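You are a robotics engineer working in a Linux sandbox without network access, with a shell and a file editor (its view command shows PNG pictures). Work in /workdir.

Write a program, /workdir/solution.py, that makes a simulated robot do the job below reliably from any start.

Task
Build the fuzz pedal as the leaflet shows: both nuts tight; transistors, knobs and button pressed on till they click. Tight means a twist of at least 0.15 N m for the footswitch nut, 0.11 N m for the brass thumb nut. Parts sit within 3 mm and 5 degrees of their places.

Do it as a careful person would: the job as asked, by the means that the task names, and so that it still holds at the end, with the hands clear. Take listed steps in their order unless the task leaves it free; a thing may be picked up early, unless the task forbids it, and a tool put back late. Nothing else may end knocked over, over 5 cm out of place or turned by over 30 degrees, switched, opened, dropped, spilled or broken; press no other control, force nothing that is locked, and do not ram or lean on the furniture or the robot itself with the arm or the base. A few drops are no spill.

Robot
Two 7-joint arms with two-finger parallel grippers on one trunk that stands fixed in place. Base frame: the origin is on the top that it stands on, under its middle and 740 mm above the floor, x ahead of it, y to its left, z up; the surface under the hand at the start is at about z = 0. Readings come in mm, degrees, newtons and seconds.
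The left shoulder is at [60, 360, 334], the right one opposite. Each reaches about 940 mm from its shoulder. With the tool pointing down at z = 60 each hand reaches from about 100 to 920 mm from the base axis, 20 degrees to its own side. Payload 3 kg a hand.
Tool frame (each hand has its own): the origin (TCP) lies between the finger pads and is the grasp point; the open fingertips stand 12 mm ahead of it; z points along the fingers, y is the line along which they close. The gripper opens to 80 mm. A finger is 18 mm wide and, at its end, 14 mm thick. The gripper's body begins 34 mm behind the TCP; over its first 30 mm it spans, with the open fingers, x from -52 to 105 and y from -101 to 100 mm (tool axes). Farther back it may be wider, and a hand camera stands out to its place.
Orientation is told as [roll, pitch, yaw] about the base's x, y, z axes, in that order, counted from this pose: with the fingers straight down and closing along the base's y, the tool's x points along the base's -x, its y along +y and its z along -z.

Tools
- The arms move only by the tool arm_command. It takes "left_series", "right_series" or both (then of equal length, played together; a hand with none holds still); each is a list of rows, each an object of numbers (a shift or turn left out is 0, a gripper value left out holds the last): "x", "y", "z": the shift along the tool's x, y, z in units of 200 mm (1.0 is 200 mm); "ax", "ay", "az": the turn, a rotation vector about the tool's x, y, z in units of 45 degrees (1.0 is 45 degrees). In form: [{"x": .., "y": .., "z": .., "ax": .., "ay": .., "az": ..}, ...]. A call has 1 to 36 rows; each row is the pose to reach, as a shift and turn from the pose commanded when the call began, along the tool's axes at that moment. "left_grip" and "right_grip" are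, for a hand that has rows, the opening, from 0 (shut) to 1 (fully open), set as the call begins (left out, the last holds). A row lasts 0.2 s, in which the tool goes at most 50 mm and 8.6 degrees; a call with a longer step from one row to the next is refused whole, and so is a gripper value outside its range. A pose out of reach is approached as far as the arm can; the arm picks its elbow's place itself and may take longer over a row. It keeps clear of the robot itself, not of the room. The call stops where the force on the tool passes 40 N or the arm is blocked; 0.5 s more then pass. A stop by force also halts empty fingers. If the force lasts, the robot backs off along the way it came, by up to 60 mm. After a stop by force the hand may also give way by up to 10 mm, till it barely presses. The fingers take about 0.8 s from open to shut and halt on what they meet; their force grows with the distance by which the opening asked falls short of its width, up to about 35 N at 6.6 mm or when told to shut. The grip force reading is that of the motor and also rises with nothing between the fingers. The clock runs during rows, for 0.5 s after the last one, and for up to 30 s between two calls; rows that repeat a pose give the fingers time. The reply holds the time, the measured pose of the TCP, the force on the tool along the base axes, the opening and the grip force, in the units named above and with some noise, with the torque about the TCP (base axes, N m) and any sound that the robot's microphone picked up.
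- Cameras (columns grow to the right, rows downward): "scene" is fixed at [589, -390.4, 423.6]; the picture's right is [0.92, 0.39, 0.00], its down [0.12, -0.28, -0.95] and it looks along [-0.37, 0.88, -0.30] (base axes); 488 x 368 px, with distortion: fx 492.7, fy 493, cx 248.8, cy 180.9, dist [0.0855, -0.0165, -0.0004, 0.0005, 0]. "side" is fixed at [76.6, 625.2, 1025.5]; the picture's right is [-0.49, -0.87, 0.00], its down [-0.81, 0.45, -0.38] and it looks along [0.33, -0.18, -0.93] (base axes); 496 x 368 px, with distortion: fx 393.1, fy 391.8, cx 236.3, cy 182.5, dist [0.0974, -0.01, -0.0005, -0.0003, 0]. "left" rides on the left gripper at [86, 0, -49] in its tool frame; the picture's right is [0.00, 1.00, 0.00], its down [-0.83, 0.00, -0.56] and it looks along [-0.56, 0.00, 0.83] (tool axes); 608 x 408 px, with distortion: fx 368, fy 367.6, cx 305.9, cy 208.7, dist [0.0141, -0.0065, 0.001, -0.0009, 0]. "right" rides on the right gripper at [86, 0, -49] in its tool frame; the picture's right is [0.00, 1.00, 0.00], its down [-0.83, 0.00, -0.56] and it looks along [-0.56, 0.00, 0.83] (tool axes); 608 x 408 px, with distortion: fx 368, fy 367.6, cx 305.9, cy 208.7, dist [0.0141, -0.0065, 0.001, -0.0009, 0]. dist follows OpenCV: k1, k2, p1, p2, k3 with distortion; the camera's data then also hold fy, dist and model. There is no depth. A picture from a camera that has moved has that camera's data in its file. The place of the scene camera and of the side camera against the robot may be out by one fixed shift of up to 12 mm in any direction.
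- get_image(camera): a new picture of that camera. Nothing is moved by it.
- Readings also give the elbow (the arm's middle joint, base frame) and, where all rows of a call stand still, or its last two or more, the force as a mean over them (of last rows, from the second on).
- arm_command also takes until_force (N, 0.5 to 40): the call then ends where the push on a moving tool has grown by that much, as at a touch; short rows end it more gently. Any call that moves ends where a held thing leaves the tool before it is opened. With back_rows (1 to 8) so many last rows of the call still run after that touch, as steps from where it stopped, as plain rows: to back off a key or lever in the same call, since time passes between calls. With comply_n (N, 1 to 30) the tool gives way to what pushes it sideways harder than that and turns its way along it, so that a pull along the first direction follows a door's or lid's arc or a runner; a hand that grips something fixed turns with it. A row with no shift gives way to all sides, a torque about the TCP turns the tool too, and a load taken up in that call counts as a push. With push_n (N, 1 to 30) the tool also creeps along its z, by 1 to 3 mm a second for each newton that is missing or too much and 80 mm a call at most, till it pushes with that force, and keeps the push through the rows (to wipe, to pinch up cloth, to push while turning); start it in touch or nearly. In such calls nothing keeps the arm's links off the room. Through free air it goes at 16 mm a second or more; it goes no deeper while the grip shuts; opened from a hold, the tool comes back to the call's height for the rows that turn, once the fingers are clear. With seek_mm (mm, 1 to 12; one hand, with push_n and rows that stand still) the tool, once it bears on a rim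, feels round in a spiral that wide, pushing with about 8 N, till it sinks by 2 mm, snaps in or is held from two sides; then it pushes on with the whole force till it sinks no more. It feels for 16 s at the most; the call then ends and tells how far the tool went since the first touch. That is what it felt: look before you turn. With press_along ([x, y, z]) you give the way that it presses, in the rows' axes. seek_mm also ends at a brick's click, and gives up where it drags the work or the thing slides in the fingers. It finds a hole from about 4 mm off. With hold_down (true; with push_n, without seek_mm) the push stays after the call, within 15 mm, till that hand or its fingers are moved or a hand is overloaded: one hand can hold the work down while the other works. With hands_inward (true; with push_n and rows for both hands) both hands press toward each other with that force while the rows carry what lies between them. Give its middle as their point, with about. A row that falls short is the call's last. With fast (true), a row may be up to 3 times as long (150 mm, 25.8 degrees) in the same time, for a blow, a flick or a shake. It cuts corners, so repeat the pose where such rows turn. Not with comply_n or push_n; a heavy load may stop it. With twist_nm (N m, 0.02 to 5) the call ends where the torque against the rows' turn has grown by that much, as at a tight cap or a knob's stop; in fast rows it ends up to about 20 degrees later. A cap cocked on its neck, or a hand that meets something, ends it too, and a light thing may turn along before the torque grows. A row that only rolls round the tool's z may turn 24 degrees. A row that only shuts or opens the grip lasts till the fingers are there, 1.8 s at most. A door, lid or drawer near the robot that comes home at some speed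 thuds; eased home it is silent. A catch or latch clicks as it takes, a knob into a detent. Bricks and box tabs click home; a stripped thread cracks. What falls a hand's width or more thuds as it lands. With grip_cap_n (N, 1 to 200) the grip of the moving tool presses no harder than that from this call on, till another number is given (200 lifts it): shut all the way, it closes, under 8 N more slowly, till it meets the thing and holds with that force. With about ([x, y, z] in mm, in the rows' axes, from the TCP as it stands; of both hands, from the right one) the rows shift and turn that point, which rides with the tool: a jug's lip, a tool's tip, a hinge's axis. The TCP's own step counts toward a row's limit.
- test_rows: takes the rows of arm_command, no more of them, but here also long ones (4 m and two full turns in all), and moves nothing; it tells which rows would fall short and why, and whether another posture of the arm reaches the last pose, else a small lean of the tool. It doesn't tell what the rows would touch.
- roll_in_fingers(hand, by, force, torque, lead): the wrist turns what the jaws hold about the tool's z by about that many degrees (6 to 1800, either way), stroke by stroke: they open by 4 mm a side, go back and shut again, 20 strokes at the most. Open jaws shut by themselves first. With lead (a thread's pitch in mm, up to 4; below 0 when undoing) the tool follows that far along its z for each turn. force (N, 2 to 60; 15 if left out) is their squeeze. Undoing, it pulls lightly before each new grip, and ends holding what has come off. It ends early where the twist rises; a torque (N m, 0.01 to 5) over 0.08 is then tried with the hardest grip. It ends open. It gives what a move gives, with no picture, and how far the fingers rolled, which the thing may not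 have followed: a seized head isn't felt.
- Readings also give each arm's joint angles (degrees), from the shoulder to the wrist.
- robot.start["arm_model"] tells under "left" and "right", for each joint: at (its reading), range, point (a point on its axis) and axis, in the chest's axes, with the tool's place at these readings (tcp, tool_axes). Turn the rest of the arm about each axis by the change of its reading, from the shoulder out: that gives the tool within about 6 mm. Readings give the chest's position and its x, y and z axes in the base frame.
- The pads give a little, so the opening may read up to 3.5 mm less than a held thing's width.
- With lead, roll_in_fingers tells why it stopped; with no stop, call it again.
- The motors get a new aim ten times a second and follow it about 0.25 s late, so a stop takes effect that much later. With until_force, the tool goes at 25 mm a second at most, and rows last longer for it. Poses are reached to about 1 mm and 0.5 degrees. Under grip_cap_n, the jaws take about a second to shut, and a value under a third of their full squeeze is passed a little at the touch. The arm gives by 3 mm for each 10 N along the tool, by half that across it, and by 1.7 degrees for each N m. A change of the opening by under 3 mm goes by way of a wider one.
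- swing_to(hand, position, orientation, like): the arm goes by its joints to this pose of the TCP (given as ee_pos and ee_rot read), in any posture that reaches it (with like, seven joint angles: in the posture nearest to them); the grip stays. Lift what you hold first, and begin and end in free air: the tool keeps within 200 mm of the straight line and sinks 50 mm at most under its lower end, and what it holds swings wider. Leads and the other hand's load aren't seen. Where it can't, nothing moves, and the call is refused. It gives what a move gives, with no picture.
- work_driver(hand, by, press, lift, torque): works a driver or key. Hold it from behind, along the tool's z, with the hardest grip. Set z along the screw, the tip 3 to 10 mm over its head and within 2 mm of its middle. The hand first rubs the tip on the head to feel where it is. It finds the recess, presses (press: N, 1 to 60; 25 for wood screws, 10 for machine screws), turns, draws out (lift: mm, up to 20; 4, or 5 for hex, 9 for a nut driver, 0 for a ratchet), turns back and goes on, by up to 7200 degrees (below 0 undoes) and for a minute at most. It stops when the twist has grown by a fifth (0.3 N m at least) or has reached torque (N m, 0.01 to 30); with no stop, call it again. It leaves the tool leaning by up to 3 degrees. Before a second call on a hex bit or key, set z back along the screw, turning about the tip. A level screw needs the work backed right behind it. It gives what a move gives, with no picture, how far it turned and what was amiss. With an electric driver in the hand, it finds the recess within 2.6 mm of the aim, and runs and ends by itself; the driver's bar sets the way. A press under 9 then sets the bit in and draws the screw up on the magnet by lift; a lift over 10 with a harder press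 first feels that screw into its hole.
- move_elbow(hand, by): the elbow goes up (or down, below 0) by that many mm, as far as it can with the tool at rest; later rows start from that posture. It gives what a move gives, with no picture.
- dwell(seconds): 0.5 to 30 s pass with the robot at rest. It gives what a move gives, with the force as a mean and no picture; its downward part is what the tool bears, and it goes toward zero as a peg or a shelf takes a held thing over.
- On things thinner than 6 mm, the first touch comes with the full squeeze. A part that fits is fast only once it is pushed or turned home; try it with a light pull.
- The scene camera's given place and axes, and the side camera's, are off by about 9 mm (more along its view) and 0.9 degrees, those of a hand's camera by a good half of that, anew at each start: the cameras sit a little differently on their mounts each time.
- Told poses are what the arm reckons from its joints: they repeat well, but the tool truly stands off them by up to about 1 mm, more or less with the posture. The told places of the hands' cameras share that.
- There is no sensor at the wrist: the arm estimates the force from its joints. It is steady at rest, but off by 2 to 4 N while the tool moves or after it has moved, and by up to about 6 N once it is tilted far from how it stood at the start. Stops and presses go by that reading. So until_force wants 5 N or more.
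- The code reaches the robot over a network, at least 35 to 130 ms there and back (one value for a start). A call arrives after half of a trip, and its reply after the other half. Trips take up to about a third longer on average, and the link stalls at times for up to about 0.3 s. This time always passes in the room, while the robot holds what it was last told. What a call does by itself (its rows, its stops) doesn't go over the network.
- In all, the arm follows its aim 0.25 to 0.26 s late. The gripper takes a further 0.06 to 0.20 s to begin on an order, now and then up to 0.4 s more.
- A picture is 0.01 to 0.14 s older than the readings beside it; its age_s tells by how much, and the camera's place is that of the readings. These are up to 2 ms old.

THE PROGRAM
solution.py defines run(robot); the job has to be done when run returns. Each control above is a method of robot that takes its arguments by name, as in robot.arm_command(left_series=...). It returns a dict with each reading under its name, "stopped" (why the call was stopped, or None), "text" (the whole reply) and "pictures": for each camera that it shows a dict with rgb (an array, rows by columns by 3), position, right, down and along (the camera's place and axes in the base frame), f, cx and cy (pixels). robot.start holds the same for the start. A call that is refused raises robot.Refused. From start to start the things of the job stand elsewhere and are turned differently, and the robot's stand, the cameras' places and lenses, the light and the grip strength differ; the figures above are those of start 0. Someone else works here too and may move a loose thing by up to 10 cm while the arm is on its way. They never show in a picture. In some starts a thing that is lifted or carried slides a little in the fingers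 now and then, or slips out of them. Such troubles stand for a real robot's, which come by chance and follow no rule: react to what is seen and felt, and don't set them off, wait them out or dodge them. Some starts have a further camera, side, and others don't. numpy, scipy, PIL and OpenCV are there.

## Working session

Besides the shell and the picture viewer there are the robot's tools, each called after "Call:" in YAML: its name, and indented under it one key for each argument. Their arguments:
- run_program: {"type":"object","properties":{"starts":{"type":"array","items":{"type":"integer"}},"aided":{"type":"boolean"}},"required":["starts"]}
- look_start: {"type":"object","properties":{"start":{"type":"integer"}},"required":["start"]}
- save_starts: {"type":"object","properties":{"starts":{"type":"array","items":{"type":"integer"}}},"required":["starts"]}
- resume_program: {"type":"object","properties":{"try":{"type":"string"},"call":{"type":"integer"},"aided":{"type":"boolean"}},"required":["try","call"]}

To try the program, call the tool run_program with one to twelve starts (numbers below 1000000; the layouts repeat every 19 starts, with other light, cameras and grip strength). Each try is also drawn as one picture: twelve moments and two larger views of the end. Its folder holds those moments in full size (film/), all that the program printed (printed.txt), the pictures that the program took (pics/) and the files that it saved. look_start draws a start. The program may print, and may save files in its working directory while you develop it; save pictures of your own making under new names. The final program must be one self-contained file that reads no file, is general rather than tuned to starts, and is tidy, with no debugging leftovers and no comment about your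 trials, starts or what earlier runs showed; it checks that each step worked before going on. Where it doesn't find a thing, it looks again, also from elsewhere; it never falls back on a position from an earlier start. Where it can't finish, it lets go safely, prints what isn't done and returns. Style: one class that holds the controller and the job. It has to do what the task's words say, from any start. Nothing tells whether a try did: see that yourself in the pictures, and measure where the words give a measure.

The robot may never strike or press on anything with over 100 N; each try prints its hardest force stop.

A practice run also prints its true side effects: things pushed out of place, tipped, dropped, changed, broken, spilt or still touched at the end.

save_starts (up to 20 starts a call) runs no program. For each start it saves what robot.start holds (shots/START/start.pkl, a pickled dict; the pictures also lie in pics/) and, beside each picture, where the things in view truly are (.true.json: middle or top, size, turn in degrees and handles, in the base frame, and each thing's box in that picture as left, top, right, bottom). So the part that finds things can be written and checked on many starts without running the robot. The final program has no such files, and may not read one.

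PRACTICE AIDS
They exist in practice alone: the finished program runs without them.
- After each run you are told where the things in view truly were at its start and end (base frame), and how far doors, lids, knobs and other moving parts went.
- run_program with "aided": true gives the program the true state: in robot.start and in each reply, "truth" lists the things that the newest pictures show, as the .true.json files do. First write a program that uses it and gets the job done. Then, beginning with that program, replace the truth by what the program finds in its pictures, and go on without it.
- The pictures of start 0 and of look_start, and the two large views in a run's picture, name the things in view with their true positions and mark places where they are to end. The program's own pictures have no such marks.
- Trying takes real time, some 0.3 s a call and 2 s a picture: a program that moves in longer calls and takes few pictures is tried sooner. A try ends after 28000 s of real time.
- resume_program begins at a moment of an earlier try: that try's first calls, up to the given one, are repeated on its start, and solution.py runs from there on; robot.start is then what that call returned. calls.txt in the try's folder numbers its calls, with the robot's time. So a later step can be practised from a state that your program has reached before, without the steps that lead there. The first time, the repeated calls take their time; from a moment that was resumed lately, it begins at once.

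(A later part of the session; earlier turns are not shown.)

```bash
cd /workdir; cat src/60_job.py
```

```text
    # ---------------------------------------------------------------- the job

    def lower(self, arm, home, force):
        """Go straight down till home or a touch; gives how far short of home it ended, and whether a click came."""
        reply = self.move(arm, frame(z=home[2, 3] - arm.pose[2, 3] - 0.3 * force - 1.5) @ arm.aim, step=5, until_force=force)
        self.trace('down', force, offset(home, arm.pose), arm.force)
        return arm.pose[2, 3] - home[2, 3], 'snap' in reply['text'] or 'click' in reply['text']

    def feel_in(self, arm, home, step, forces):
        """Lower the held part into its seat, trying close by where it meets a rim."""
        short = 0.0
        for x, y in PECKS:
            if x or y:
                self.settle(arm, frame(z=short + 2.5) @ home @ frame(x, y))
            for force in forces:
                short, clicked = self.lower(arm, home, force)
                if clicked or short < 2:
                    return short, clicked
        raise RuntimeError(f'the {step.kind} did not go in')

    def lay(self, arm, thing, home, step):
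        """Lower the part into its seat, let go, and see that it sits there."""
        if arm.load:
            self.feel_in(arm, home, step, (7,))
            self.release(arm)
        else:
            self.move(arm, frame(z=HOVER) @ home)
        host, known = self.host(step), thing.pose
        seat = min((step.seat @ frame(yaw=turn) for turn in SYMMETRY.get(thing.kind, ANY_TURN)),
                   key=lambda pose: abs(offset(host.pose @ pose, known)[5]))
        thing.pose = host.pose @ seat
        share, count = self.fit([thing], [self.look_at(arm, thing)], (1.5, 1.5, 1, 0, 0, 2), reaches=(6, 4, 2.5, 1.5))
        error = offset(host.pose @ seat, thing.pose)
        self.trace('confirm', thing.kind, share, count, error)
        if share < 0.3 or length(error[:3]) > 3:
            self.lose(thing)
            raise RuntimeError(f'the {step.kind} is not in its seat')
        return seat @ nudge(error * (1, 1, 0, 0, 0, 1) * (thing.kind in LARGE))

    def press(self, arm, thing, home, step):
        """Push the part on till it clicks: in the fingers or, if it stands on its seat, with their tips."""
        if arm.load:
            _, clicked = self.feel_in(arm, home, step, (7, 13))
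        else:
            home, clicked = frame(z=SHAPES[step.kind][0][6] - HOLDS[step.kind][0][2]) @ home, False
            self.move(arm, frame(z=16) @ home)
            self.move(arm, opening=0)
        for force in (13, 19, 26):
            clicked = clicked or self.lower(arm, home, force)[1]
        if not clicked:
            raise RuntimeError(f'the {step.kind} did not click')
        if arm.load:
            self.release(arm)
        else:
            self.move(arm, frame(z=HOVER) @ home)
        return step.seat

    def wind(self, arm, start, nut, angle, twist, step=23.0):
        """Grip the nut, turn it while pressing down a little and let go; gives the angle, and whether the twist ended it."""
        width, first = HOLDS[nut.kind][0][3], arm.aim
        reply = self.roll(arm, angle, 0, 1.5, step, twist_nm=twist)
        done, held = (offset(first, arm.pose)[5] + 40) % 360 - 40, abs(arm.gap - width + 1) < 2.5
        self.trace('stroke', round(angle), done, bool(reply['stopped']), arm.pose[2, 3] - start[2, 3], arm.gap)
        self.roll(arm, -done, width + 6)
        arm.aim = arm.pose
        self.move(arm, start)
        if not held:
            self.doubt(nut, f'the fingers did not close on the {nut.kind}')
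        return done, bool(reply['stopped'])

    def doubt(self, nut, reason):
        nut.seat = None
        self.lose(nut)
        raise RuntimeError(reason)

    def play_under(self, arm, start, nut):
        """Feel for the top of the nut and of the cover beside it.

        Gives how far the nut still stands over the cover, and the pose, just clear of the cover, to turn it from.
        """
        bore, levels, over = SHAPES[nut.kind][1][3], [], frame(z=17) @ start
        for opening in (2 * bore + 2, HOLDS[nut.kind][0][3] + 6):
            self.move(arm, over)
            self.move(arm, opening=opening)
            self.move(arm, frame(z=-10) @ start, step=3, until_force=8)
            levels.append(arm.pose[2, 3])
        play, start = levels[0] - levels[1] - NUT_HEIGHT[nut.kind], frame(z=levels[1] + 3.5 - start[2, 3]) @ start
        self.move(arm, start)
        self.trace('play', play, np.array(levels) - over[2, 3] + 17)
        if play < -3:
            self.doubt(nut, f'the {nut.kind} is not on its thread')
        return play, start

    def turned_along(self, arm, host, axis):
        """Measure the host again, which may have turned about an upright axis; gives by how much."""
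        view, known = self.look(arm), host.pose
        poses = {turn: frame(*axis, turn) @ frame(*-axis) @ known for turn in np.arange(-45, 16, 1.5)}
        host.pose = poses[max(poses, key=lambda turn: self.match(view, host, poses[turn], np.zeros((1, 3)), 1)[0] - abs(turn) / 500)]
        self.locate(host, [view])
        return -offset(known, host.pose)[5]

    def screw(self, arm, nut, home, step):
        """Run the nut down in long strokes, then tighten it in short, slow ones with the whole strength of the grip.

        The twist is read too roughly to go by alone. So the short strokes go on well past the seat, unless the
        twist rises far over that of a tight nut or the pedal, which is pressed on the table, turns along.
        """
        host, tight, fresh = self.host(step), TIGHT[step.kind], bool(arm.load)
        if fresh:
            self.feel_in(arm, frame(z=THREAD_LENGTH) @ home, step, (9,))
        back, forth = self.roll_room(arm, arm.q, home)
        self.roll(arm, back)
        nut.pose, nut.seat, arm.load = host.pose @ step.seat, host.seat @ step.seat, None
        start, angle = frame(z=3) @ home @ frame(yaw=back), 250 * fresh
        for _ in range(5):
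            while angle > 20:
                angle -= max(self.wind(arm, start, nut, min(angle, forth - back), tight + 0.1)[0], 30)
            play, start = self.play_under(arm, start, nut)
            angle = 360 * (play - 0.7) / THREAD_PITCH
            if play < 1.1:
                break
        else:
            raise RuntimeError(f'the {step.kind} does not run down its thread')
        self.turned_along(arm, host, start[:3, 3])
        along = stops = 0
        for number in range(SHORT_STROKES):
            stops += self.wind(arm, start @ frame(yaw=number % 3 * 10), nut, 20, tight + TWIST_ERROR, 2.5)[1]
            along += self.turned_along(arm, host, start[:3, 3])
            if along > 5 or stops > 1:
                break
        self.trace('tightened', number, along, stops)
        if self.play_under(arm, start, nut)[0] > 0.7:
            raise RuntimeError(f'the {step.kind} is not all the way down')
        self.move(arm, above(arm.aim, HOVER))
        return step.seat

    def seat_stances(self, arm, step):
        """The stances in which the arm can bring its load, or else its open fingers, to the step's seat."""
        seats = [self.host(step).pose @ step.seat]
        if arm.load:
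            return self.placings(arm, seats)
        others = [thing for thing in self.known() if thing.kind != step.kind or thing.seat is not None]
        return self.stances(arm, self.holds(step.kind, seats, self.grips(step.kind)[:1], 6, others))

    def approach(self, arm, step):
        """Bring the hand just over the step's seat; gives the tool pose with the part home."""
        host, grip, stances = self.host(step), self.grips(step.kind)[0], self.seat_stances(arm, step)
        if not stances:
            raise RuntimeError(f'the hand cannot get at the seat of the {step.kind}')
        if step.way == 'screw':
            stances = sorted(stances[:8], key=lambda each: each.cost - np.ptp(self.roll_room(arm, each.posture, each.tool)) / 40)
        seat = inverse(host.pose) @ stances[0].place

        def home():
            return host.pose @ seat @ (inverse(arm.load.grip) if arm.load else grip.pose)

        self.reach(arm, self.vantage(arm, stances[0].posture, host))
        views = [self.look(arm)]
        self.locate(host, views, 12)
        if arm.load:
            self.check_grip(arm, views[-1])
        self.move(arm, frame(z=HOVER) @ home(), frame(z=step.entry + 6) @ home(), opening=None if arm.load else grip.width + 6)
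        views.append(self.look(arm))
        self.locate(host, views)
        if arm.load:
            self.check_grip(arm, views[-1])
        self.settle(arm, frame(z=step.entry + 3) @ home())
        self.trace('over', offset(home(), arm.pose))
        return home()

    def host(self, step):
        return next(thing for thing in self.things if thing.kind == step.host)

    def effort(self, place):
        """The cost of the hardest step on a base at this place."""
        if not self.fittings:
            built = [SimpleNamespace(kind='base', pose=np.eye(4))]
            for step in STEPS:
                seat = next(thing.pose for thing in built if thing.kind == step.host) @ step.seat
                self.fittings.append([hold.tool for hold in self.holds(step.kind, [seat], self.grips(step.kind), 5, built)])
                built.append(SimpleNamespace(kind=step.kind, pose=seat))
        hardest = 0.0
        for step, tools in zip(STEPS, self.fittings):
            costs, wanted = [99.0], 10 if step.way == 'screw' else 1
            for arm in self.arms[::-1]:
                if min(costs) > max(hardest, 4) and hardest < 99:
                    costs += [cost for cost, _, _ in self.options(arm, place @ np.array(tools), HOVER, 15)[wanted - 1:wanted]]
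            hardest = max(hardest, min(costs))
        return hardest

    def lay_out(self):
        """Give the bare base a place where the arms can work on it and the pedal will be in no part's way."""
        base, loose = self.things[0], self.loose()
        takes = [self.takes(thing, [other for other in self.known(base) if not among(other, loose)]) for thing in loose]

        def pedal(place):
            return [SimpleNamespace(kind='cover', pose=place @ frame(z=z)) for z in (0, 22)]

        def hindered(things):
            return [thing for thing, ways in zip(loose, takes) if ways and not any(
                self.hand_gap([take.tool], take.grip.width + 10, things)[0] > 2 for take in ways)]

        def trouble(place):
            lost = sum(among(thing, stuck) for thing in hindered([SimpleNamespace(kind='base', pose=place)]))
            return max(self.effort(place), 4) + 2 * len(hindered(pedal(place))) + 30 * lost + 2.5 * (place is not base.pose)

        def clear(thing):
            return self.relocate(thing, lambda: self.free_places(thing, place[:3, 3], 200))

        stuck, places, self.reserved = hindered([base]), [base.pose], []
        if trouble(base.pose) > 6.5:
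            large = [thing for thing in self.known(base) if thing.kind in LARGE or thing.kind not in HOLDS]
            for things in (self.known(base), large):
                places += islice(self.free_places(base, base.pose[:3, 3], 0, heading(base.pose), things), 10)
        for place in sorted(places, key=trouble)[:6]:
            self.reserved, staying = pedal(place), place is base.pose
            blocking = hindered(self.reserved) + [thing for thing in loose if not staying and self.apart(thing, self.reserved[0]) < 12]
            if (all(clear(thing) for thing in loose if among(thing, blocking) and not among(thing, stuck))
                    and (staying or self.relocate(base, lambda: [place]))):
                for thing in stuck:
                    clear(thing)
                break
        self.reserved = []

    def fetch(self, step):
        """Take a loose part for the step in a grip that allows to fit it; gives the arm."""
        loose = [thing for thing in self.things if thing.kind == step.kind and thing.seat is None]
        seat = self.host(step).pose @ step.seat

        def suits(place):
            known, thing.pose = thing.pose, place
            plan, thing.pose = self.plan(thing, [seat]), known
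            return plan

        def places():
            return self.free_places(thing, seat[:3, 3], yaw=heading(seat))

        for _ in range(3):
            plans = [plan for plan in (self.plan(thing, [seat]) for thing in loose) if plan]
            if plans:
                plan = min(plans, key=lambda plan: plan.cost)
                self.pick(plan)
                return plan.take.arm
            for thing in sorted(loose, key=lambda thing: not self.takes(thing, self.known(thing))):
                if self.relocate(thing, lambda: filter(suits, places())) or self.relocate(thing, places):
                    break
            else:
                break
        raise RuntimeError(f'the {step.kind} is out of reach')

    def waiting(self, step):
        """A part that already stands on the step's seat, if there is one."""
        for thing in self.known():
            errors = np.abs([offset(self.host(step).pose @ step.seat @ frame(yaw=turn), thing.pose)
                             for turn in SYMMETRY.get(step.kind, ANY_TURN)])
            if thing.kind == step.kind and (errors < (3.5, 3.5, 9, 8, 8, 8)).all(1).any():
                return thing
        return None

    def do_step(self, step):
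        """Fit the step's part; one that was dropped on its seat is left there at the first go, and a nut always."""
        self.find_missing()
        thing = self.waiting(step)
        if thing and (step.way == 'screw' or step is not self.resumed):
            self.resumed = step
            arm = min(self.arms, key=lambda arm: min([99] + [stance.cost for stance in self.seat_stances(arm, step)]) + 9 * (not arm.calibrated))
        else:
            if step is STEPS[0]:
                self.lay_out()
            arm = self.fetch(step)
            thing = arm.load
        host = self.host(step)
        thing.seat = host.seat @ getattr(self, step.way)(arm, thing, self.approach(arm, step), step)
        self.put(host, host.pose)

    def recover(self):
        """Draw the hands up out of the work and put back what they hold."""
        for arm in self.arms:
            lowest = carry(arm.pose, self.hand_corners(arm.gap))[:, 2].min()
            if arm.load:
                lowest = min(lowest, carry(arm.pose @ arm.load.grip, self.cloud(arm.load.kind))[:, 2].min())
            if lowest < TRAVEL_FLOOR - 4:
                if not arm.load:
                    self.move(arm, opening=arm.gap + 6)
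                self.move(arm, above(arm.aim, TRAVEL_FLOOR - lowest))
            if arm.load:
                thing, origin = arm.load, arm.load.origin
                thing.origin = None
                self.set_down(arm, islice(self.free_places(thing, arm.pose[:3, 3]), 12) if origin is None else [origin])

    def persist(self, action, *arguments):
        """Do something, starting afresh after each setback; gives the last setback if it never worked."""
        for attempt in range(ATTEMPTS):
            self.whim = min(attempt, 3)
            try:
                if attempt:
                    self.recover()
                action(*arguments)
                return None
            except (RuntimeError, self.robot.Refused) as setback:
                self.trace('SETBACK', setback)
                reason = setback
        return reason

    def park(self):
        for arm in sorted(self.arms, key=lambda arm: arm.pose[2, 3]):
            self.reach(arm, arm.parked)

    def build(self):
        trouble = self.persist(self.find_all)
        while self.todo and not trouble:
            self.trace('==== STEP', self.todo[0].kind)
            for arm in self.arms:
                arm.refused.clear()
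            trouble = self.persist(self.do_step, self.todo[0])
            if not trouble:
                self.todo.pop(0)
        if trouble:
            print(f'Not done: {", ".join(step.kind for step in self.todo)} ({trouble}).')
            self.persist(self.recover)
        self.persist(self.park)
```

```bash
cd /workdir; grep -n -E "SETBACK|STEP|  >" runs/052_start113/trace.txt | cut -c1-260 | tr -s ' ' | head -60
```

```text
32:[90s #54 p19] ==== STEP battery
39:[130s #62 p22] SETBACK the base slipped out of the fingers
40:[131s #63 p22] > swing_to {'hand': 'left', 'position': [494.4206591765203, 712.6893130467785, 236.34223913918547], 'orientation': [3.053332494204976e-13, 7.999999999999948, 135.00000000000003], 'like': [-34.67344887557641, 8.439725985157265, -6.3561958233
65:[206s #106 p35] SETBACK the base is not where it was
87:[253s #141 p43] ==== STEP board
119:[318s #194 p52] ==== STEP transistor
145:[356s #226 p60] SETBACK the transistor did not click
155:[374s #242 p64] SETBACK the board is not where it was
174:[508s #327 p96] SETBACK the board is nowhere to be seen
184:[639s #410 p129] SETBACK the board is nowhere to be seen
192:[768s #487 p160] SETBACK the board is nowhere to be seen
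202:[889s #565 p192] SETBACK the board is nowhere to be seen
212:[1031s #654 p225] SETBACK the board is nowhere to be seen
223:[1163s #738 p259] SETBACK the board is nowhere to be seen
237:[1289s #815 p288] SETBACK the board is nowhere to be seen
```

```bash
cd /workdir; sed -n '30,175p' runs/052_start113/trace.txt | cut -c1-220 | tr -s ' '
```

```text
[90s #54 p19] found guitar knob 0.59 [302.82 168.51 0. ] 0.02 True
[90s #54 p19] found guitar knob 0.55 [238.4 168.35 0. ] -0.05 True
[90s #54 p19] ==== STEP battery
[90s #54 p19] pick base left 2.50 [ -14. 0. 42. 127.28 -127.28 -0. ]
[123s #56 p20] locate base 0.70 1138 [-1.05 -1.09 -0.89 -0. 0. -0.08]
[125s #58 p21] locate base 0.56 2233 [ 0.41 -0.19 -0.38 -0. 0. -0.09]
[129s #60 p21] gripped [-0.51 -0.18 0.02 -0.1 0.3 -0.05] 5.80 [-0.1 -0.8 0.5]
[129s #61 p21] true in hand [-1.4 -1. -1.2] tilt 0 yaw 1
[129s #61 p22] in hand 0.57 828 [-0. 0.07 0. -0. 0. 0.01]
[130s #62 p22] SETBACK the base slipped out of the fingers
[131s #63 p22] > swing_to {'hand': 'left', 'position': [494.4206591765203, 712.6893130467785, 236.34223913918547], 'orientation': [3.053332494204976e-13, 7.999999999999948, 135.00000000000003], 'like': [-34.67344887557
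[131s #63 p22] swing ended elsewhere left [ 35. 8. 6. -123. -12. 131. -131.] [ 43. 19. 1. -130. -1. 149. -89.]
[136s #69 p25] survey 3 ['l', 'l', 'l'] [ 0 5 19 56]
[136s #69 p25] found base 0.61 [458.86 731.13 0. ] -1.13 True
[136s #69 p25] pick base left 3.50 [-14. 0. 42. 155.88 -90. 0. ]
[158s #71 p26] locate base 0.75 1110 [ 0.07 0.18 -0.81 -0. 0. 0.04]
[160s #73 p27] locate base 0.75 2167 [ 0.04 0.05 -0.81 -0. 0. 0.01]
[163s #75 p27] gripped [ 0.04 -0.23 0.19 -0.1 -0.1 0.02] 5.80 [-1. -0.9 0.8]
[163s #76 p27] true in hand [-1.4 -0.8 -1.6] tilt 0 yaw 1
[163s #76 p28] in hand 0.76 801 [ 0.09 0.3 -0.22 -0. 0. -0.02]
[178s #83 p28] pick battery left 5.11 [ 0. 0. 18.19 -177.78 0. 28.16]
[183s #84 p28] swing ended elsewhere left [ 104. 11. -105. -165. 15. 143. 116.] [ 101. 14. -101. -165. 20. 142. 112.]
[183s #85 p29] locate battery 0.98 98 [ 1.3 -0.58 -0.24 0. -0. 0.3 ]
[184s #87 p30] locate battery 0.60 196 [-0.02 0. -0.04 -0. 0. 0.01]
[187s #89 p30] gripped [ 0.43 -0.44 0.19 0.15 -0.1 0.16] 25.90 [-0.9 -1.4 0.2]
[187s #90 p30] true in hand [ 0.6 -0.7 -0.8] tilt 0 yaw 0
[187s #90 p31] in hand 0.84 51 [-0. 0.08 -0.09 -0. 0. -0.63]
[197s #96 p31] pick battery left 3.09 [ 0. 0. 16. 180. -0. 0.]
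[199s #98 p32] locate battery 0.80 98 [ 0.31 -0.53 0.21 0. 0. -0.5 ]
[200s #100 p33] locate battery 0.68 196 [-0.11 0.47 -0.29 -0. -0. -0.06]
[203s #102 p33] gripped [ 0.19 -0.19 0.52 0.1 -0. -0.09] 25.90 [-1.2 -0.2 0.5]
[203s #103 p33] true in hand [ 1.1 -0.8 -0.4] tilt 0 yaw 1
[203s #103 p34] in hand 0.91 47 [ 0.01 0.33 -0.07 -0. 0. -0.24]
[206s #106 p34] true in hand [ 1.4 0.1 -0.5] tilt 0 yaw 1
[206s #106 p35] locate base 0.19 943 [-0.48 7.89 0.07 -0. 0. 6.13]
[206s #106 p35] SETBACK the base is not where it was
[217s #115 p37] survey 2 ['l', 'l'] [ 0 0 93]
[217s #115 p37] found base 0.61 [376.85 642.61 0. ] 74.31 True
[217s #115 p37] pick battery left 6.03 [ 0. 0. 16. 0. 180. 0.]
[232s #118 p38] locate battery 0.86 98 [-0.64 0.12 -0.13 -0. 0. 0.39]
[234s #120 p39] locate battery 0.65 196 [ 0.25 -0.23 -0.09 0. 0. 1.07]
[237s #122 p39] gripped [-0.12 -0.11 0.39 0.1 0.2 -0.02] 25.90 [-2. -1.5 1.4]
[237s #123 p39] true in hand [-0.6 0.4 -0.6] tilt 0 yaw 0
[237s #123 p40] in hand 0.85 49 [ 0.01 -0. 0.06 -0. 0. 0.06]
[239s #126 p40] true in hand [-0.7 0.4 0.1] tilt 0 yaw 0
[239s #126 p41] locate base 0.71 760 [-2.65 0.88 -0.47 0. 0. 0.03]
[239s #126 p41] grip battery 0.92 0.90 0.16 [ 0.08 0.04 -0.04 -0. -0.2 -0. ]
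[241s #128 p41] true in hand [-0.8 0.3 -0.2] tilt 0 yaw 0
[241s #128 p42] locate base 0.56 1162 [ 0.08 -0.28 -0.7 0. 0. 0.19]
[241s #128 p42] grip battery 0.69 0.78 3.99 [ 0.34 -0.01 -1.97 0. 3.98 -0.01]
[242s #129 p42] over [ 0.19 -0.16 -11.26 0.1 0.1 0.09]
[243s #130 p42] down 7 [ 0.07 0.19 -8.16 0.1 0.1 0.09] [ 0.1 -0.1 1.1]
[247s #134 p42] down 7 [ 0.33 0.43 -6.96 0.1 0.1 0.09] [-1.3 -0.3 -0.3]
[250s #137 p42] down 7 [-1.05 -0.01 -1.47 0.1 0.1 0.09] [-1.3 -1.4 0.4]
[253s #141 p43] confirm battery 0.82 79 [ 0.23 0.48 0.44 -0. 0. -0.8 ]
[253s #141 p43] true seat battery [0.4 1.8] foot 6.00 want 5.30 tilt 0
[253s #141 p43] saved 141
[253s #141 p43] ==== STEP board
[253s #141 p43] pick board left 18.77 [ 9. -17.1 34.26 -121.03 -69.88 -63.01]
[265s #146 p44] locate board 0.78 679 [ 1.21 -0.82 0.24 0. 0. -0.03]
[266s #148 p45] locate board 0.64 1245 [-0.24 -0.43 0.6 0. 0. 0.22]
[270s #150 p45] gripped [-0.01 -0.14 -0.56 -0.08 0. 0.26] 5.00 [-1.5 -1.8 2.2]
[270s #151 p45] true in hand [-0.7 -0.1 0. ] tilt 0 yaw 1
[270s #151 p46] in hand 0.67 336 [-0.88 -0.34 -0.09 0. 0. -0.06]
[282s #159 p46] pick board left 3.20 [ 10.5 0. 17. 0. 180. 0. ]
[284s #160 p46] swing ended elsewhere left [ 9. 1. 48. -157. -2. 158. -91.] [ 15. 1. 43. -157. -2. 157. -91.]
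[286s #162 p47] locate board 0.81 632 [-0.58 0.11 -0.16 0. 0. -0.43]
[287s #164 p48] locate board 0.70 1248 [ 0.2 -0.34 -0.24 0. 0. 0. ]
[291s #166 p48] gripped [ 0.18 0.42 -0. -0.1 -0. 0. ] 44.30 [-2.4 0.1 0.4]
[291s #167 p48] true in hand [-0.9 0.1 -0.7] tilt 0 yaw 1
[291s #167 p49] in hand 0.67 443 [ 0.03 0.2 0.15 -0. 0. 0.23]
[294s #170 p49] true in hand [-1.4 -0. -1.1] tilt 0 yaw 1
[294s #170 p50] locate base 0.82 804 [ 2.32 0.44 -0.06 -0. 0. -0.3 ]
[294s #170 p50] grip board 0.61 0.66 0.66 [ 0.14 -0.02 -0.25 -0. 0.44 0.05]
[296s #172 p50] true in hand [-0.4 0.4 -0. ] tilt 0 yaw 0
[296s #172 p51] locate base 0.77 912 [ 0. 0. -0.07 -0. 0. -0. ]
[296s #172 p51] grip board 0.68 0.66 0.34 [-0.04 -0.01 -0.04 -0. 0.29 -0.13]
[298s #173 p51] over [ -0.45 0.06 -33.82 0. 0.1 -0.3 ]
[299s #174 p51] down 7 [ 0.14 -0.44 -27.02 -0.1 0.1 -0.2 ] [-0.9 -0.8 -0.6]
[301s #176 p51] down 7 [ 1.29 -0.04 -25.72 -0. -0. 0.2 ] [-0.9 -0.5 0.6]
[303s #178 p51] down 7 [ -1.36 -0.22 -26.42 -0. 0.1 0.2 ] [-1.7 -1.3 -0.6]
[305s #180 p51] down 7 [ -0.45 1.5 -26.22 0.2 -0.2 -0.1 ] [-1.2 -1.6 0.6]
[307s #182 p51] down 7 [ 0.04 -1.14 -26.02 0.2 -0.2 -0.1 ] [-1.5 -1.4 0.1]
[309s #184 p51] down 7 [ 1.25 0.91 -25.52 -0.2 0.2 -0.1 ] [-0.8 0.3 0.9]
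[312s #188 p51] down 7 [ -1.24 -0.87 -26.62 0.2 -0.2 -0.1 ] [-0.3 -0.7 0.6]
[315s #190 p51] down 7 [ 0.78 -0.77 0.58 -0.1 0.2 -0.1 ] [-1.9 -0.6 1.5]
[318s #194 p52] confirm board 0.82 615 [-1. -0.33 -0.52 0. 0. 0.23]
[318s #194 p52] true seat board [0.7 0.9] foot 26.00 want 25.93 tilt 0
[318s #194 p52] saved 194
[318s #194 p52] ==== STEP transistor
[318s #194 p52] pick transistor left 6.17 [ 0. 0. 20.85 -0. -160. -0. ]
[324s #195 p52] swing ended elsewhere left [ -15. -1. 50. -161. -4. 141. -52.] [ -10. -1. 45. -161. -4. 141. -52.]
[324s #196 p53] locate transistor 0.57 51 [-0.14 2.04 0.01 0. 0. -0. ]
[326s #198 p54] locate transistor 0.53 111 [-0.11 -0.53 0.02 -0. 0. -0. ]
[328s #200 p54] gripped [ 0.15 -0.36 -0.28 -0.06 0. -0.1 ] 9.00 [-1.1 -0.3 0.9]
[328s #201 p54] true in hand [-1. -0.1 -1.2] tilt 0 yaw 75
[328s #201 p55] in hand 0.82 22 [ 0.01 -0.67 0.7 0. 0. 0. ]
[337s #208 p55] pick transistor left 4.03 [ 0. 0. 18.5 0. 180. 0. ]
[339s #210 p56] locate transistor 0.88 59 [ 0.77 0.75 0.02 -0. 0. 0. ]
[341s #212 p57] locate transistor 0.70 118 [ 0.05 -0.3 0.05 -0. -0. -0. ]
[343s #214 p57] gripped [-0.34 -0.75 0.27 0.1 0. 0.27] 9.00 [-0.7 -0.2 1.1]
[343s #215 p57] true in hand [-0.3 -0.2 -0.7] tilt 0 yaw 76
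[343s #215 p58] in hand 0.58 14 [-0. -0.13 -0.08 -0. -0. -0. ]
[347s #218 p58] true in hand [-0.8 0.1 -0.4] tilt 0 yaw 75
[347s #218 p59] locate board 0.70 655 [-1.18 -0.1 -0.33 0. 0. 0.29]
[347s #218 p59] grip transistor 0.35 0.41 0.27 [ 0.07 -0.01 0.12 0. 0.58 -0. ]
[348s #220 p59] true in hand [-0.7 -0.3 -0.2] tilt 0 yaw 75
[348s #220 p60] locate board 0.62 893 [ 0.05 0.01 -0.32 0. 0. 0. ]
[348s #220 p60] grip transistor 0.44 0.41 0.70 [-0.47 0.01 0.5 -0. 0.22 0. ]
[349s #221 p60] over [-0.11 -0.42 -7.46 -0.1 0.1 0.19]
[350s #222 p60] down 7 [-0.61 -0.62 -4.95 -0.1 0.1 0.29] [-1.9 -0.2 1.9]
[352s #223 p60] down 13 [-0.95 0.17 0.74 -0.1 0.1 0.19] [-0.6 -0.7 1.3]
[353s #224 p60] down 13 [-0.81 0.17 0.84 -0.1 0.1 0.19] [-0.1 0.2 1.5]
[354s #225 p60] down 19 [-0.88 0.1 0.94 0. -0.1 0.19] [-0.7 -0.7 2.8]
[356s #226 p60] down 26 [-0.95 0.17 1.14 -0.1 -0.1 0.19] [-1.2 -1.2 6.2]
[356s #226 p60] SETBACK the transistor did not click
[359s #228 p60] swing ended elsewhere left [ -25. 5. 73. -164. -19. 164. 22.] [ -22. 4. 70. -164. -16. 165. 19.]
[364s #232 p60] pick transistor left 4.19 [ 0. 0. 18.5 0. 180. 0. ]
[366s #234 p61] locate transistor 0.86 59 [-1.76 -0.58 0. -0. 0. -0. ]
[367s #236 p62] locate transistor 0.75 118 [-0. 0.06 -0.06 -0. 0. -0. ]
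[370s #238 p62] gripped [-0.5 -0.33 -0.08 -0. -0.1 -0.13] 9.00 [-1. -1.3 0.4]
[370s #239 p62] true in hand [-0.1 0.4 -0.8] tilt 1 yaw 76
[370s #239 p63] in hand 0.53 14 [ 0. 0.3 0.3 -0. 0. -0. ]
[374s #242 p63] true in hand [-1.4 -0.4 -0.6] tilt 1 yaw 75
[374s #242 p64] locate board 0.30 640 [ 3.76 -6.25 0.01 -0. -0. 5.65]
[374s #242 p64] SETBACK the board is not where it was
[388s #253 p67] survey 3 ['l', 'l', 'l'] [ 0 0 26 66]
[401s #260 p70] swing ended elsewhere left [ 88. -5. -38. -137. -6. 125. -51.] [ 83. -5. -33. -137. -5. 125. -52.]
[423s #276 p76] swing ended elsewhere right [ 29. -5. 8. -106. -8. 106. 12.] [ 38. -5. 0. -106. -9. 106. 12.]
[438s #284 p79] swing ended elsewhere left [ -0. -65. -60. -165. -47. 109. 59.] [ -3. -62. -57. -166. -44. 112. 56.]
[445s #289 p81] swing ended elsewhere left [ 127. -68. -63. -170. -33. 111. 49.] [ 124. -64. -59. -171. -28. 114. 45.]
[445s #290 p82] survey 15 ['l', 'l', 'l', 'l', 'l', 'l', 'l', 'r', 'r', 'l', 'l', 'l', 'l', 'l', 'l'] [ 0 6 43 181 184 108 25 3]
[454s #291 p82] swing ended elsewhere left [ 80. -60. -62. -160. -46. 107. 29.] [ 77. -56. -59. -161. -42. 110. 26.]
[457s #293 p83] swing ended elsewhere left [ 132. -71. -73. -154. -41. 93. 29.] [ 130. -66. -72. -154. -38. 96. 26.]
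[468s #301 p86] swing ended elsewhere left [ 109. -8. -59. -137. -12. 125. -61.] [ 104. -7. -54. -137. -11. 125. -62.]
[471s #303 p87] swing ended elsewhere left [ 70. -62. -65. -156. -68. 83. -71.] [ 67. -58. -63. -157. -66. 87. -73.]
[475s #305 p88] swing ended elsewhere left [ 97. -67. -62. -171. -31. 112. 49.] [ 100. -73. -66. -170. -37. 109. 54.]
[478s #307 p89] swing ended elsewhere left [ 87. -6. -58. -136. 1. 128. -1.] [ 84. -5. -55. -136. 2. 127. -2.]
[481s #309 p90] swing ended elsewhere left [ 126. -41. -24. -168. -39. 108. -81.] [ 122. -40. -20. -168. -37. 110. -83.]
[491s #314 p91] swing ended elsewhere right [ 100. 2. -31. -130. 1. 124. 39.] [ 86. 2. -16. -130. -0. 124. 39.]
[498s #318 p92] swing ended elsewhere left [ 85. -5. -60. -136. 13. 113. -11.] [ 79. -5. -54. -136. 14. 113. -12.]
[503s #322 p94] swing ended elsewhere left [ 81. -5. -36. -121. -1. 109. -30.] [ 76. -5. -32. -121. -0. 109. -31.]
[505s #323 p94] swing ended elsewhere left [ 101. -31. -27. -144. -14. 107. -37.] [ 97. -30. -24. -144. -12. 107. -39.]
[508s #327 p96] survey 14 ['l', 'l', 'l', 'l', 'l', 'l', 'l', 'l', 'l', 'r', 'l', 'l', 'l', 'l'] [ 2 6 75 167 171 66 47 16]
[508s #327 p96] SETBACK the board is nowhere to be seen
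[514s #331 p98] survey 2 ['l', 'l'] [ 0 7 85]
```

```bash
cd /workdir; cat dev/show.py; cat src/40_find.py
```

```text
exec(open('/workdir/dev/off.py').read())
# show.py run cols zoom overlay ids...
run=sys.argv[1]; b=builder(int(glob.glob(f'/workdir/runs/{run}*')[0].split('start')[1])); T=[]
ids=[]
for a in sys.argv[5:]: ids+=list(range(int(a.split('-')[0]),int(a.split('-')[-1])+1))
for i in ids:
    v=shot(b,run,i); im=overlay(b,v,[t for t in b.things if t.pose is not None] if sys.argv[4]=="1" else [],float(sys.argv[3])); cv2.putText(im,str(i),(3,14),0,0.5,(0,255,255)); T.append(im)
sheet(T,int(sys.argv[2]))

    # ---------------------------------------------------------------- finding

    def colours(self, view, points):
        """The picture's colours at the points, and which of the points are in it."""
        pixels = self.project(view, points.reshape(-1, 3))
        ahead = carry(inverse(view.tool @ view.arm.camera), points.reshape(-1, 3))[:, 2] > 20
        inside = self.framed(view, pixels, 1) & ahead
        columns, rows = np.round(pixels * inside[:, None]).astype(int).T
        return view.rgb[rows, columns].reshape(points.shape), inside.reshape(points.shape[:-1])

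    def step_between(self, views, one, other, measure, full):
        """For each row of points, how much of it shows a step in a measure of colour from one side to the other."""
        total = 0
        for view in views:
            (first, seen), (second, seen_too) = self.colours(view, one), self.colours(view, other)
            total += (np.clip((measure(second) - measure(first)) / full, -1, 1) * seen * seen_too).mean(-1)
        return total

    def find_room(self, views):
        """Find the blue wall beside the table and the leaflet that stands on it."""
        def blueness(rgb):
            return (rgb[..., 2] - rgb[..., 0]) / (rgb.sum(-1) + 30)

        def brightness(rgb):
            return np.log(rgb.sum(-1) + 20)

        ends = np.arange(480.0, 1100, 1.5)
        edge = np.stack(np.broadcast_arrays(np.arange(150.0, 620, 10), ends[:, None], 0), -1)
        steps = sum(self.step_between(views, edge - (0, gap, 0), edge + (0, gap, 0), blueness, 0.08) for gap in (2.5, 8, 30))
        self.wall = ends[steps.argmax()] + WALL_GAP

        def outline(inset):
            slope = np.array([np.sin(LEAFLET_LEAN), 0, np.cos(LEAFLET_LEAN)])
            return np.array([slope * inset + (0, across, 0) for across in np.linspace(-200, 200, 30)]
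                            + [slope * up + (0, side * (210 - inset), 0) for side in BOTH for up in np.linspace(10, 280, 15)])

        best = (530, self.wall - 420, 0)
        for spans, pitch, inset in (((120, 200, 6), (8, 8, 3), 7), ((12, 16, 3), (2, 2, 1), 3)):
            axes = [np.arange(middle - span, middle + span + 0.1, step) for middle, span, step in zip(best, spans, pitch)]
            tries = np.stack(np.meshgrid(*axes), -1).reshape(-1, 3)
            poses = np.array([frame(yaw=yaw) for yaw in axes[2]])[np.searchsorted(axes[2], tries[:, 2])]
            poses[:, :2, 3] = tries[:, :2]
            steps = self.step_between(views, carry(poses, outline(-inset)), carry(poses, outline(inset)), brightness, 0.3)
            best = tries[steps.argmax()]
        self.leaflet = frame(best[0] - 3, best[1], 0, best[2])
        self.trace('room', self.wall, best, steps.max())

    def look_round(self):
        """Raise the hands over all that stands on the table, then look for the wall and the leaflet."""
        left = self.arms[0]
        for arm in self.arms:
            self.move(arm, frame(z=max(0, 400 - arm.pose[2, 3])) @ arm.aim)
            if arm.pose[0, 3] > 560:
                self.move(arm, frame(560 - arm.pose[0, 3]) @ arm.aim)
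        self.wall = max(self.wall, left.pose[1, 3] + 115)
        views = []
        for yaw in (0, 90):
            poses = [frame(x, y, z, yaw + turn) @ DOWN for x in (330, 380) for y in (250, 300) for z in (400, 440)
                     for turn in (-10, 0, 10)]
            if self.go(left, poses) is not None:
                views.append(self.look(left))
        self.find_room(views)
        return views

    @staticmethod
    def camera_pose(picture):
        pose = frame(*picture['position'])
        pose[:3, :3] = Rotation.from_matrix(np.c_[picture['right'], picture['down'], picture['along']]).as_matrix()
        return pose

    def open_to(self, eye, spots):
        """Which spots on the table are not behind an arm's column, the mast or the leaflet."""
        rays = spots[:, None] + np.array([0.02, 0.06, 0.12, 0.2, 0.3, 0.45, 0.6, 0.8])[:, None] * (eye - spots)[:, None]
        gaps = [length(rays[..., :2] - arm.shoulder[:2]) - 70 for arm in self.arms]
        return np.min(gaps + [self.room_gap(rays)], (0, 2)) > 0

    def table_spots(self, middle=None, radius=np.inf, pitch=25):
        """Spots of the table where parts may lie, near a point if one is given."""
        spots = np.array([(x, y, 8.0) for x in np.arange(20, self.leaflet[0, 3] + 80, pitch)
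                          for y in np.arange(self.wall - 30, self.wall - 720, -pitch)])
        near = True if middle is None else length(spots[:, :2] - middle[:2]) < radius
        return spots[(self.room_gap(spots) > 8) & near]

    def survey(self, spots, turn=0):
        """Take pictures till nearly all of the spots have been seen from two sides."""
        cells = np.unique(np.round(spots[:, :2] / 120), axis=0) * 120
        choices = []
        for arm in self.arms:
            poses = [self.aimed(arm, np.r_[cell, 0], (0, -45, 310), yaw + turn, lean)
                     for cell in cells for yaw in range(0, 360, 45) for lean in (8, 26)]
            view = self.blank(arm)
            for cost, number, posture in self.options(arm, poses, margin=25):
                view.tool = poses[number]
                eye = (view.tool @ arm.camera)[:3, 3]
                pixels = self.project(view, spots)
                seen = self.framed(view, pixels * (1, 1.2), 22) & (length(spots - eye) < 1.5 * eye[2])
                seen[seen] = self.open_to(eye, spots[seen])
                sides = (eye - spots) / length(eye - spots)[:, None]
                choices.append(SimpleNamespace(arm=arm, posture=posture, cost=cost, seen=seen, sides=sides))
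        taken, views = [], []
        while choices and len(views) < 16:
            def gain(choice):
                known = sum(old.seen * np.clip(length(old.sides - choice.sides) / 0.5, 0.2, 0.55) for old in taken) + 0 * choice.seen
                worth = (choice.seen * np.where(known == 0, 2, known < 0.6)).sum()
                return worth / (4 + 0.5 * choice.cost + length(choice.posture - choice.arm.q) + 2 * self.idle(choice.arm)) * (worth > 7)
            gains = [gain(choice) for choice in choices]
            if max(gains) == 0:
                break
            choice = choices.pop(int(np.argmax(gains)))
            if self.travel(choice.arm, choice.posture):
                taken.append(choice)
                views.append(self.look(choice.arm))
        self.trace('survey', len(views), [t.arm.name[0] for t in taken], np.bincount(sum(t.seen for t in taken)))
        return views

    @staticmethod
    def tints(view):
        """For each colour, how surely (0 to 255) each pixel has it, judged against the grey of the table."""
        if view.tints is None:
            rgb = view.rgb + 4
            small = cv2.resize(view.rgb, None, fx=0.25, fy=0.25, interpolation=cv2.INTER_AREA).astype(np.uint8)
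            around = cv2.resize(cv2.medianBlur(small, 21), rgb.shape[1::-1]).astype(np.float32) + 4
            cast = np.median(rgb[::8, ::8] / rgb[::8, ::8].mean(2, keepdims=True), (0, 1))
            red, green, blue = np.moveaxis(np.log(rgb / cast), -1, 0)
            ratio = np.log(rgb / around)
            level = ratio.mean(2)

            def ramp(values, low, high):
                return np.clip((values - low) / (high - low), 0, 1)

            tints = {'red': ramp(red - green, 0.25, 0.5) * ramp(green - blue, 0.45, 0.25),
                     'yellow': ramp(green - blue, 0.3, 0.6) * ramp(red - green, -0.05, 0.08),
                     'green': ramp(green - red, 0.12, 0.3) * ramp(green - blue, 0, 0.1),
                     'blue': ramp(blue - red, 0.3, 0.6) * ramp(blue - green, 0.1, 0.25),
                     'dark': ramp(level, -0.15, -0.5), 'light': ramp(level, 0.05, 0.25),
                     'odd': ramp(np.abs(level) + 2 * np.ptp(ratio, axis=2), 0.1, 0.35)}
            tints.update({'not ' + name: 1 - values for name, values in tints.items()})
            tints['plain'] = 1 - np.max([tints[name] for name in ('red', 'yellow', 'green', 'blue')], 0)
            view.tints = {name: (255 * values).astype(np.uint8) for name, values in tints.items()}
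        return view.tints

    def tinted(self, view, colour, points):
        pixels = self.project(view, points)
        inside = self.framed(view, pixels, 1)
        columns, rows = np.moveaxis(np.round(pixels).astype(int) * inside[..., None], -1, 0)
        return np.where(inside, self.tints(view)[colour][rows, columns] / 255, 0.5)

    def painted(self, view, way, poses, least=0.0):
        """How well the picture has the colours of a thing that rests in some way at each of the poses."""
        scores, grounds = np.ones(len(poses)), poses @ inverse(way.rest)
        for colour, patch in way.paint:
            points, live = self.edges([patch], max(patch[3] / 4, 4))[:, :3], scores > least
            scores[live] *= 0.1 + 0.9 * self.tinted(view, colour, carry(grounds[live], points)).mean(-1)
        return scores

    def ways_to_rest(self, thing, spots):
        """How a thing may rest near the spots: on which points, in which attitude, and what colours it then shows."""
        kind, level = thing.kind, np.eye(4)
        table, paint = spots * (1, 1, 0), PAINT[kind]
        if thing.seat is not None and any(other.seat is not None for other in self.things[1:]):
            ways = [(table + (0, 0, thing.seat[2, 3]), level, paint)]
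        else:
            ways = [(table, level, paint + PAINT_ALONE[kind])]
        if thing.near is not None and kind not in LARGE:
            tops = [carry(other.pose, np.array([(x, y, top) for x in np.arange(12 - a, a, 20) for y in np.arange(12 - b, b, 20)]))
                    for other in self.known() if other.kind in LARGE and length(other.pose[:3, 3] - spots).min() < 60
                    for _, _, _, a, b, _, top in SHAPES[other.kind][:1]]
            ways += [(points, level, paint) for points in tops]
            if kind != 'battery':
                rest, colour = on_side(kind), paint[0][0]
                long, wide, middle = -2 * rest[0, 3], 2 * rest[2, 3], rest[2, 3]
                paint = [(colour, rim(0, 0, 3, middle)), (colour, box(0, 0, long - 4, wide - 5, middle, middle))]
                ways += [(table, rest, paint + [('not ' + colour, box(0, 0, long + 14, wide + 14, middle, middle))])]
                ways += [(points, rest, paint) for points in tops]
        return [SimpleNamespace(kind=kind, points=points, rest=rest, paint=paint) for points, rest, paint in ways]

    def proposals(self, view, way):
        """The poses at which the picture looks most like a thing that rests in some way, with their scores."""
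        colour, (_, x, y, radius, _, z, _) = way.paint[0]
        turns = range(0, 360 // len(SYMMETRY[way.kind]), 6) if way.kind in SYMMETRY else (0,)
        turns = turns if upright(way.rest) else range(0, 180, 15)
        steps = np.arange(-12, 12.1, 4 if way.kind in SYMMETRY else 2)
        spots = way.points + (0, 0, 8)
        shown = self.in_sight(view, spots) & self.open_to((view.tool @ view.arm.camera)[:3, 3], spots)
        points = (way.points[shown, None] + [(u, v, 0) for u in steps for v in steps]).reshape(-1, 3)
        for u, v in ((radius, 0), (0, radius)):
            points = points[self.tinted(view, colour, points[:, None] + [(u, v, z), (-u, -v, z)]).max(1, initial=0) > 0.55]
        points = points[::len(points) * len(turns) // 30000 + 1]
        poses = np.tile([frame(yaw=turn) @ frame(-x, -y) @ way.rest for turn in turns], (len(points), 1, 1))
        poses[:, :3, 3] += np.repeat(points, len(turns), 0)
        scores, found = self.painted(view, way, poses, 0.2), []
        while len(found) < (3 if way.kind in SYMMETRY else 6) and scores.max(initial=0) > 0.2:
            found.append((scores.max(), poses[scores.argmax()]))
            scores[length(poses[:, :3, 3] - found[-1][1][:3, 3]) < 16] = 0
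        return found

    @staticmethod
    def search_turns(thing):
        return SEARCH_TURNS.get(thing.kind, (0,)) if upright(thing.pose) else range(-15, 16, 5)

    def judge(self, way, pose, views):
        """Fit a thing near the pose in each view that shows it; gives it with a score, from 0 to 1, for its likeness."""
        thing, results, label = SimpleNamespace(kind=way.kind, pose=pose, score=0.0), [], 0.0
        middle = carry(pose, np.array([[0, 0, 8.0]]))
        for view in views:
            eye = (view.tool @ view.arm.camera)[:3, 3]
            if not (self.framed(view, self.project(view, middle), 14)[0] and self.in_sight(view, middle + (0, 0, 4))[0]
                    and self.open_to(eye, middle)[0]):
                continue
            thing.pose = pose
            self.search(view, thing, 6 if view.arm.calibrated else 14, self.search_turns(thing))
            share, count = self.fit([thing], [view], self.sliding(thing, 3, 0 if view.arm.calibrated else 8, 3), reaches=(3, 1.5, 1.5))
            paint = self.painted(view, way, thing.pose[None])[0]
            results.append((share * np.sqrt(paint), (count + 1) / length(eye - middle[0]) ** 2, thing.pose))
            if thing.kind == 'battery':
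                reds = self.colours(view, carry(thing.pose, np.array([LABEL, LABEL * (-1, -1, 1)])))[0][..., 0].sum(1)
                label += share * (reds[0] - reds[1]) / (reds.sum() + 1)
        if results:
            scores, weights, poses = map(np.array, zip(*results))
            best = poses[np.argmax(scores ** 3 * weights)]
            thing.pose = frame(z=pose[2, 3] - best[2, 3]) @ best @ frame(yaw=180 * (label < 0))
            thing.score = np.average(scores, weights=weights * scores + 1e-12) * len(scores) / (len(scores) + 0.3)
            if view.arm.calibrated:
                thing.score /= 1 + (np.average(length(poses[:, :2, 3] - best[:2, 3]), weights=weights * scores + 1e-12) / 7) ** 2
        return thing

    def overlaps(self, thing):
        """Whether a known thing at the same level takes up the place of this one."""
        def ground(one):
            return one.pose if upright(one.pose) else one.pose @ inverse(on_side(one.kind))

        for other in self.known(thing):
            for one, two in ((thing, other), (other, thing)):
                form, _, _, a, b, _, _ = SHAPES[one.kind][0]
                x, y, z = np.abs((inverse(ground(one)) @ ground(two))[:3, 3])
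                if z < 1 + 4 * (one.kind not in LARGE and two.kind not in LARGE) and (
                        solid(x - a, y - b) < 4 if form == 'box' else np.hypot(x, y) < a + 4):
                    return True
        return False

    def sightings(self, thing, views, spots):
        """The things like this one that the views may show near the spots or, if it was lost, in a seat."""
        found = []
        for way in self.ways_to_rest(thing, spots):
            tried = []
            for _, pose in sorted((each for view in views for each in self.proposals(view, way)), key=lambda each: -each[0]):
                if len(tried) < (10 if len(way.points) > 30 else 4) and not self.overlaps(SimpleNamespace(kind=way.kind, pose=pose)) and all(
                        length(offset(pose, old) * (1, 1, 1, 0.3, 0.3, 0.5)) > 9 for old in tried):
                    tried.append(pose)
            if not upright(way.rest):
                tried += [pose @ inverse(way.rest) @ frame(yaw=180) @ way.rest for pose in tried]
            found += [self.judge(way, pose, views) for pose in tried]
        step = self.todo[0]
        if thing.near is not None and thing.kind == step.kind and self.host(step).pose is not None:
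            way = SimpleNamespace(kind=thing.kind, rest=np.eye(4), paint=PAINT[thing.kind])
            found += [self.judge(way, self.host(step).pose @ step.seat @ frame(z=z), views)
                      for z in {'lay': (0,), 'press': (1, 4), 'screw': (1, 4, 7)}[step.way]]
        return found

    def agreement(self, thing, pose, views):
        """How well the edges of all that is built together with a thing fit the views, with the thing at the pose."""
        self.put(thing, pose)
        return sum(self.match(view, part, part.pose, np.zeros((1, 3)), 0)[0]
                   for view in views for part in self.known() if part.seat is not None)

    def detect(self, things, views, spots):
        """Give a pose to those of the things that the views show near the spots."""
        for kinds in (LARGE, ('battery', 'footswitch'), PAINT.keys() - SYMMETRY.keys()):
            wanted = {thing.kind: thing for thing in things if thing.kind in kinds and thing.pose is None}
            candidates = [each for thing in wanted.values() for each in self.sightings(thing, views, spots)]
            for candidate in sorted(candidates, key=lambda candidate: -candidate.score):
                thing = next((thing for thing in things if thing.kind == candidate.kind and thing.pose is None), None)
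                if thing and candidate.score > 0.4 and not self.overlaps(candidate):
                    poses = [candidate.pose @ frame(yaw=turn) for turn in (0, 180)[:1 + (thing.kind == 'cover' and thing.seat is not None)]]
                    self.put(thing, max(poses, key=lambda pose: self.agreement(thing, pose, views)) if poses[1:] else poses[0])
                    self.trace('found', candidate.kind, candidate.score, thing.pose[:3, 3], heading(thing.pose), upright(thing.pose))
            self.candidates = getattr(self, 'candidates', []) + candidates

    def known(self, but=None):
        """The things whose places are known and that are in no hand."""
        return [thing for thing in self.things if thing.pose is not None and thing is not but
                and not among(thing, [arm.load for arm in self.arms])]

    def put(self, thing, pose):
        """Note a thing's place, and that of all that is built together with it."""
        thing.pose = pose
        if thing.seat is not None:
            for other in self.things:
                if other.seat is not None:
                    other.pose = pose @ inverse(thing.seat) @ other.seat

    def lose(self, thing, near=None):
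        """Forget where a thing is, with all that is built together with it."""
        near = thing.pose[:3, 3] if near is None else near
        for other in self.things:
            if other is thing or other.seat is not None and thing.seat is not None:
                other.pose, other.near = None, near

    def missing(self):
        """The parts to look for: the lost loose ones, and the topmost large one of a lost pedal."""
        lost = [thing for thing in self.things if thing.pose is None and thing.kind in HOLDS]
        built = [thing for kind in LARGE for thing in lost if thing.kind == kind and thing.seat is not None]
        return built[:1] + [thing for thing in lost if thing.seat is None]

    def find_all(self):
        """Look the whole table over, and calibrate the cameras on a large part."""
        views = self.look_round()
        spots = self.table_spots()
        close = self.survey(spots)
        self.detect([thing for thing in self.things if thing.kind in LARGE], close, spots)
        for arm in sorted(self.arms, key=lambda arm: arm is not close[-1].arm):
            if any(view.arm is arm for view in close):
                self.calibrate(arm)
        self.find_room([view for view in views + close if view.arm.calibrated] or views)
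        for thing in self.things:
            thing.pose = None
        self.detect(self.things, close, spots)

    def find_missing(self):
        """Look for lost parts, first round where they were and then all over the table."""
        for radius, turn in ((135, 0), (np.inf, 15), (np.inf, 30)):
            if self.missing():
                spots = np.unique(np.vstack([self.table_spots(thing.near, radius) for thing in self.missing()]), axis=0)
                views = self.survey(spots, turn)
                self.detect(self.missing() + [thing for thing in self.things if thing.kind not in HOLDS], views, spots)
        if self.missing():
            raise RuntimeError(f'the {self.missing()[0].kind} is nowhere to be seen')
```

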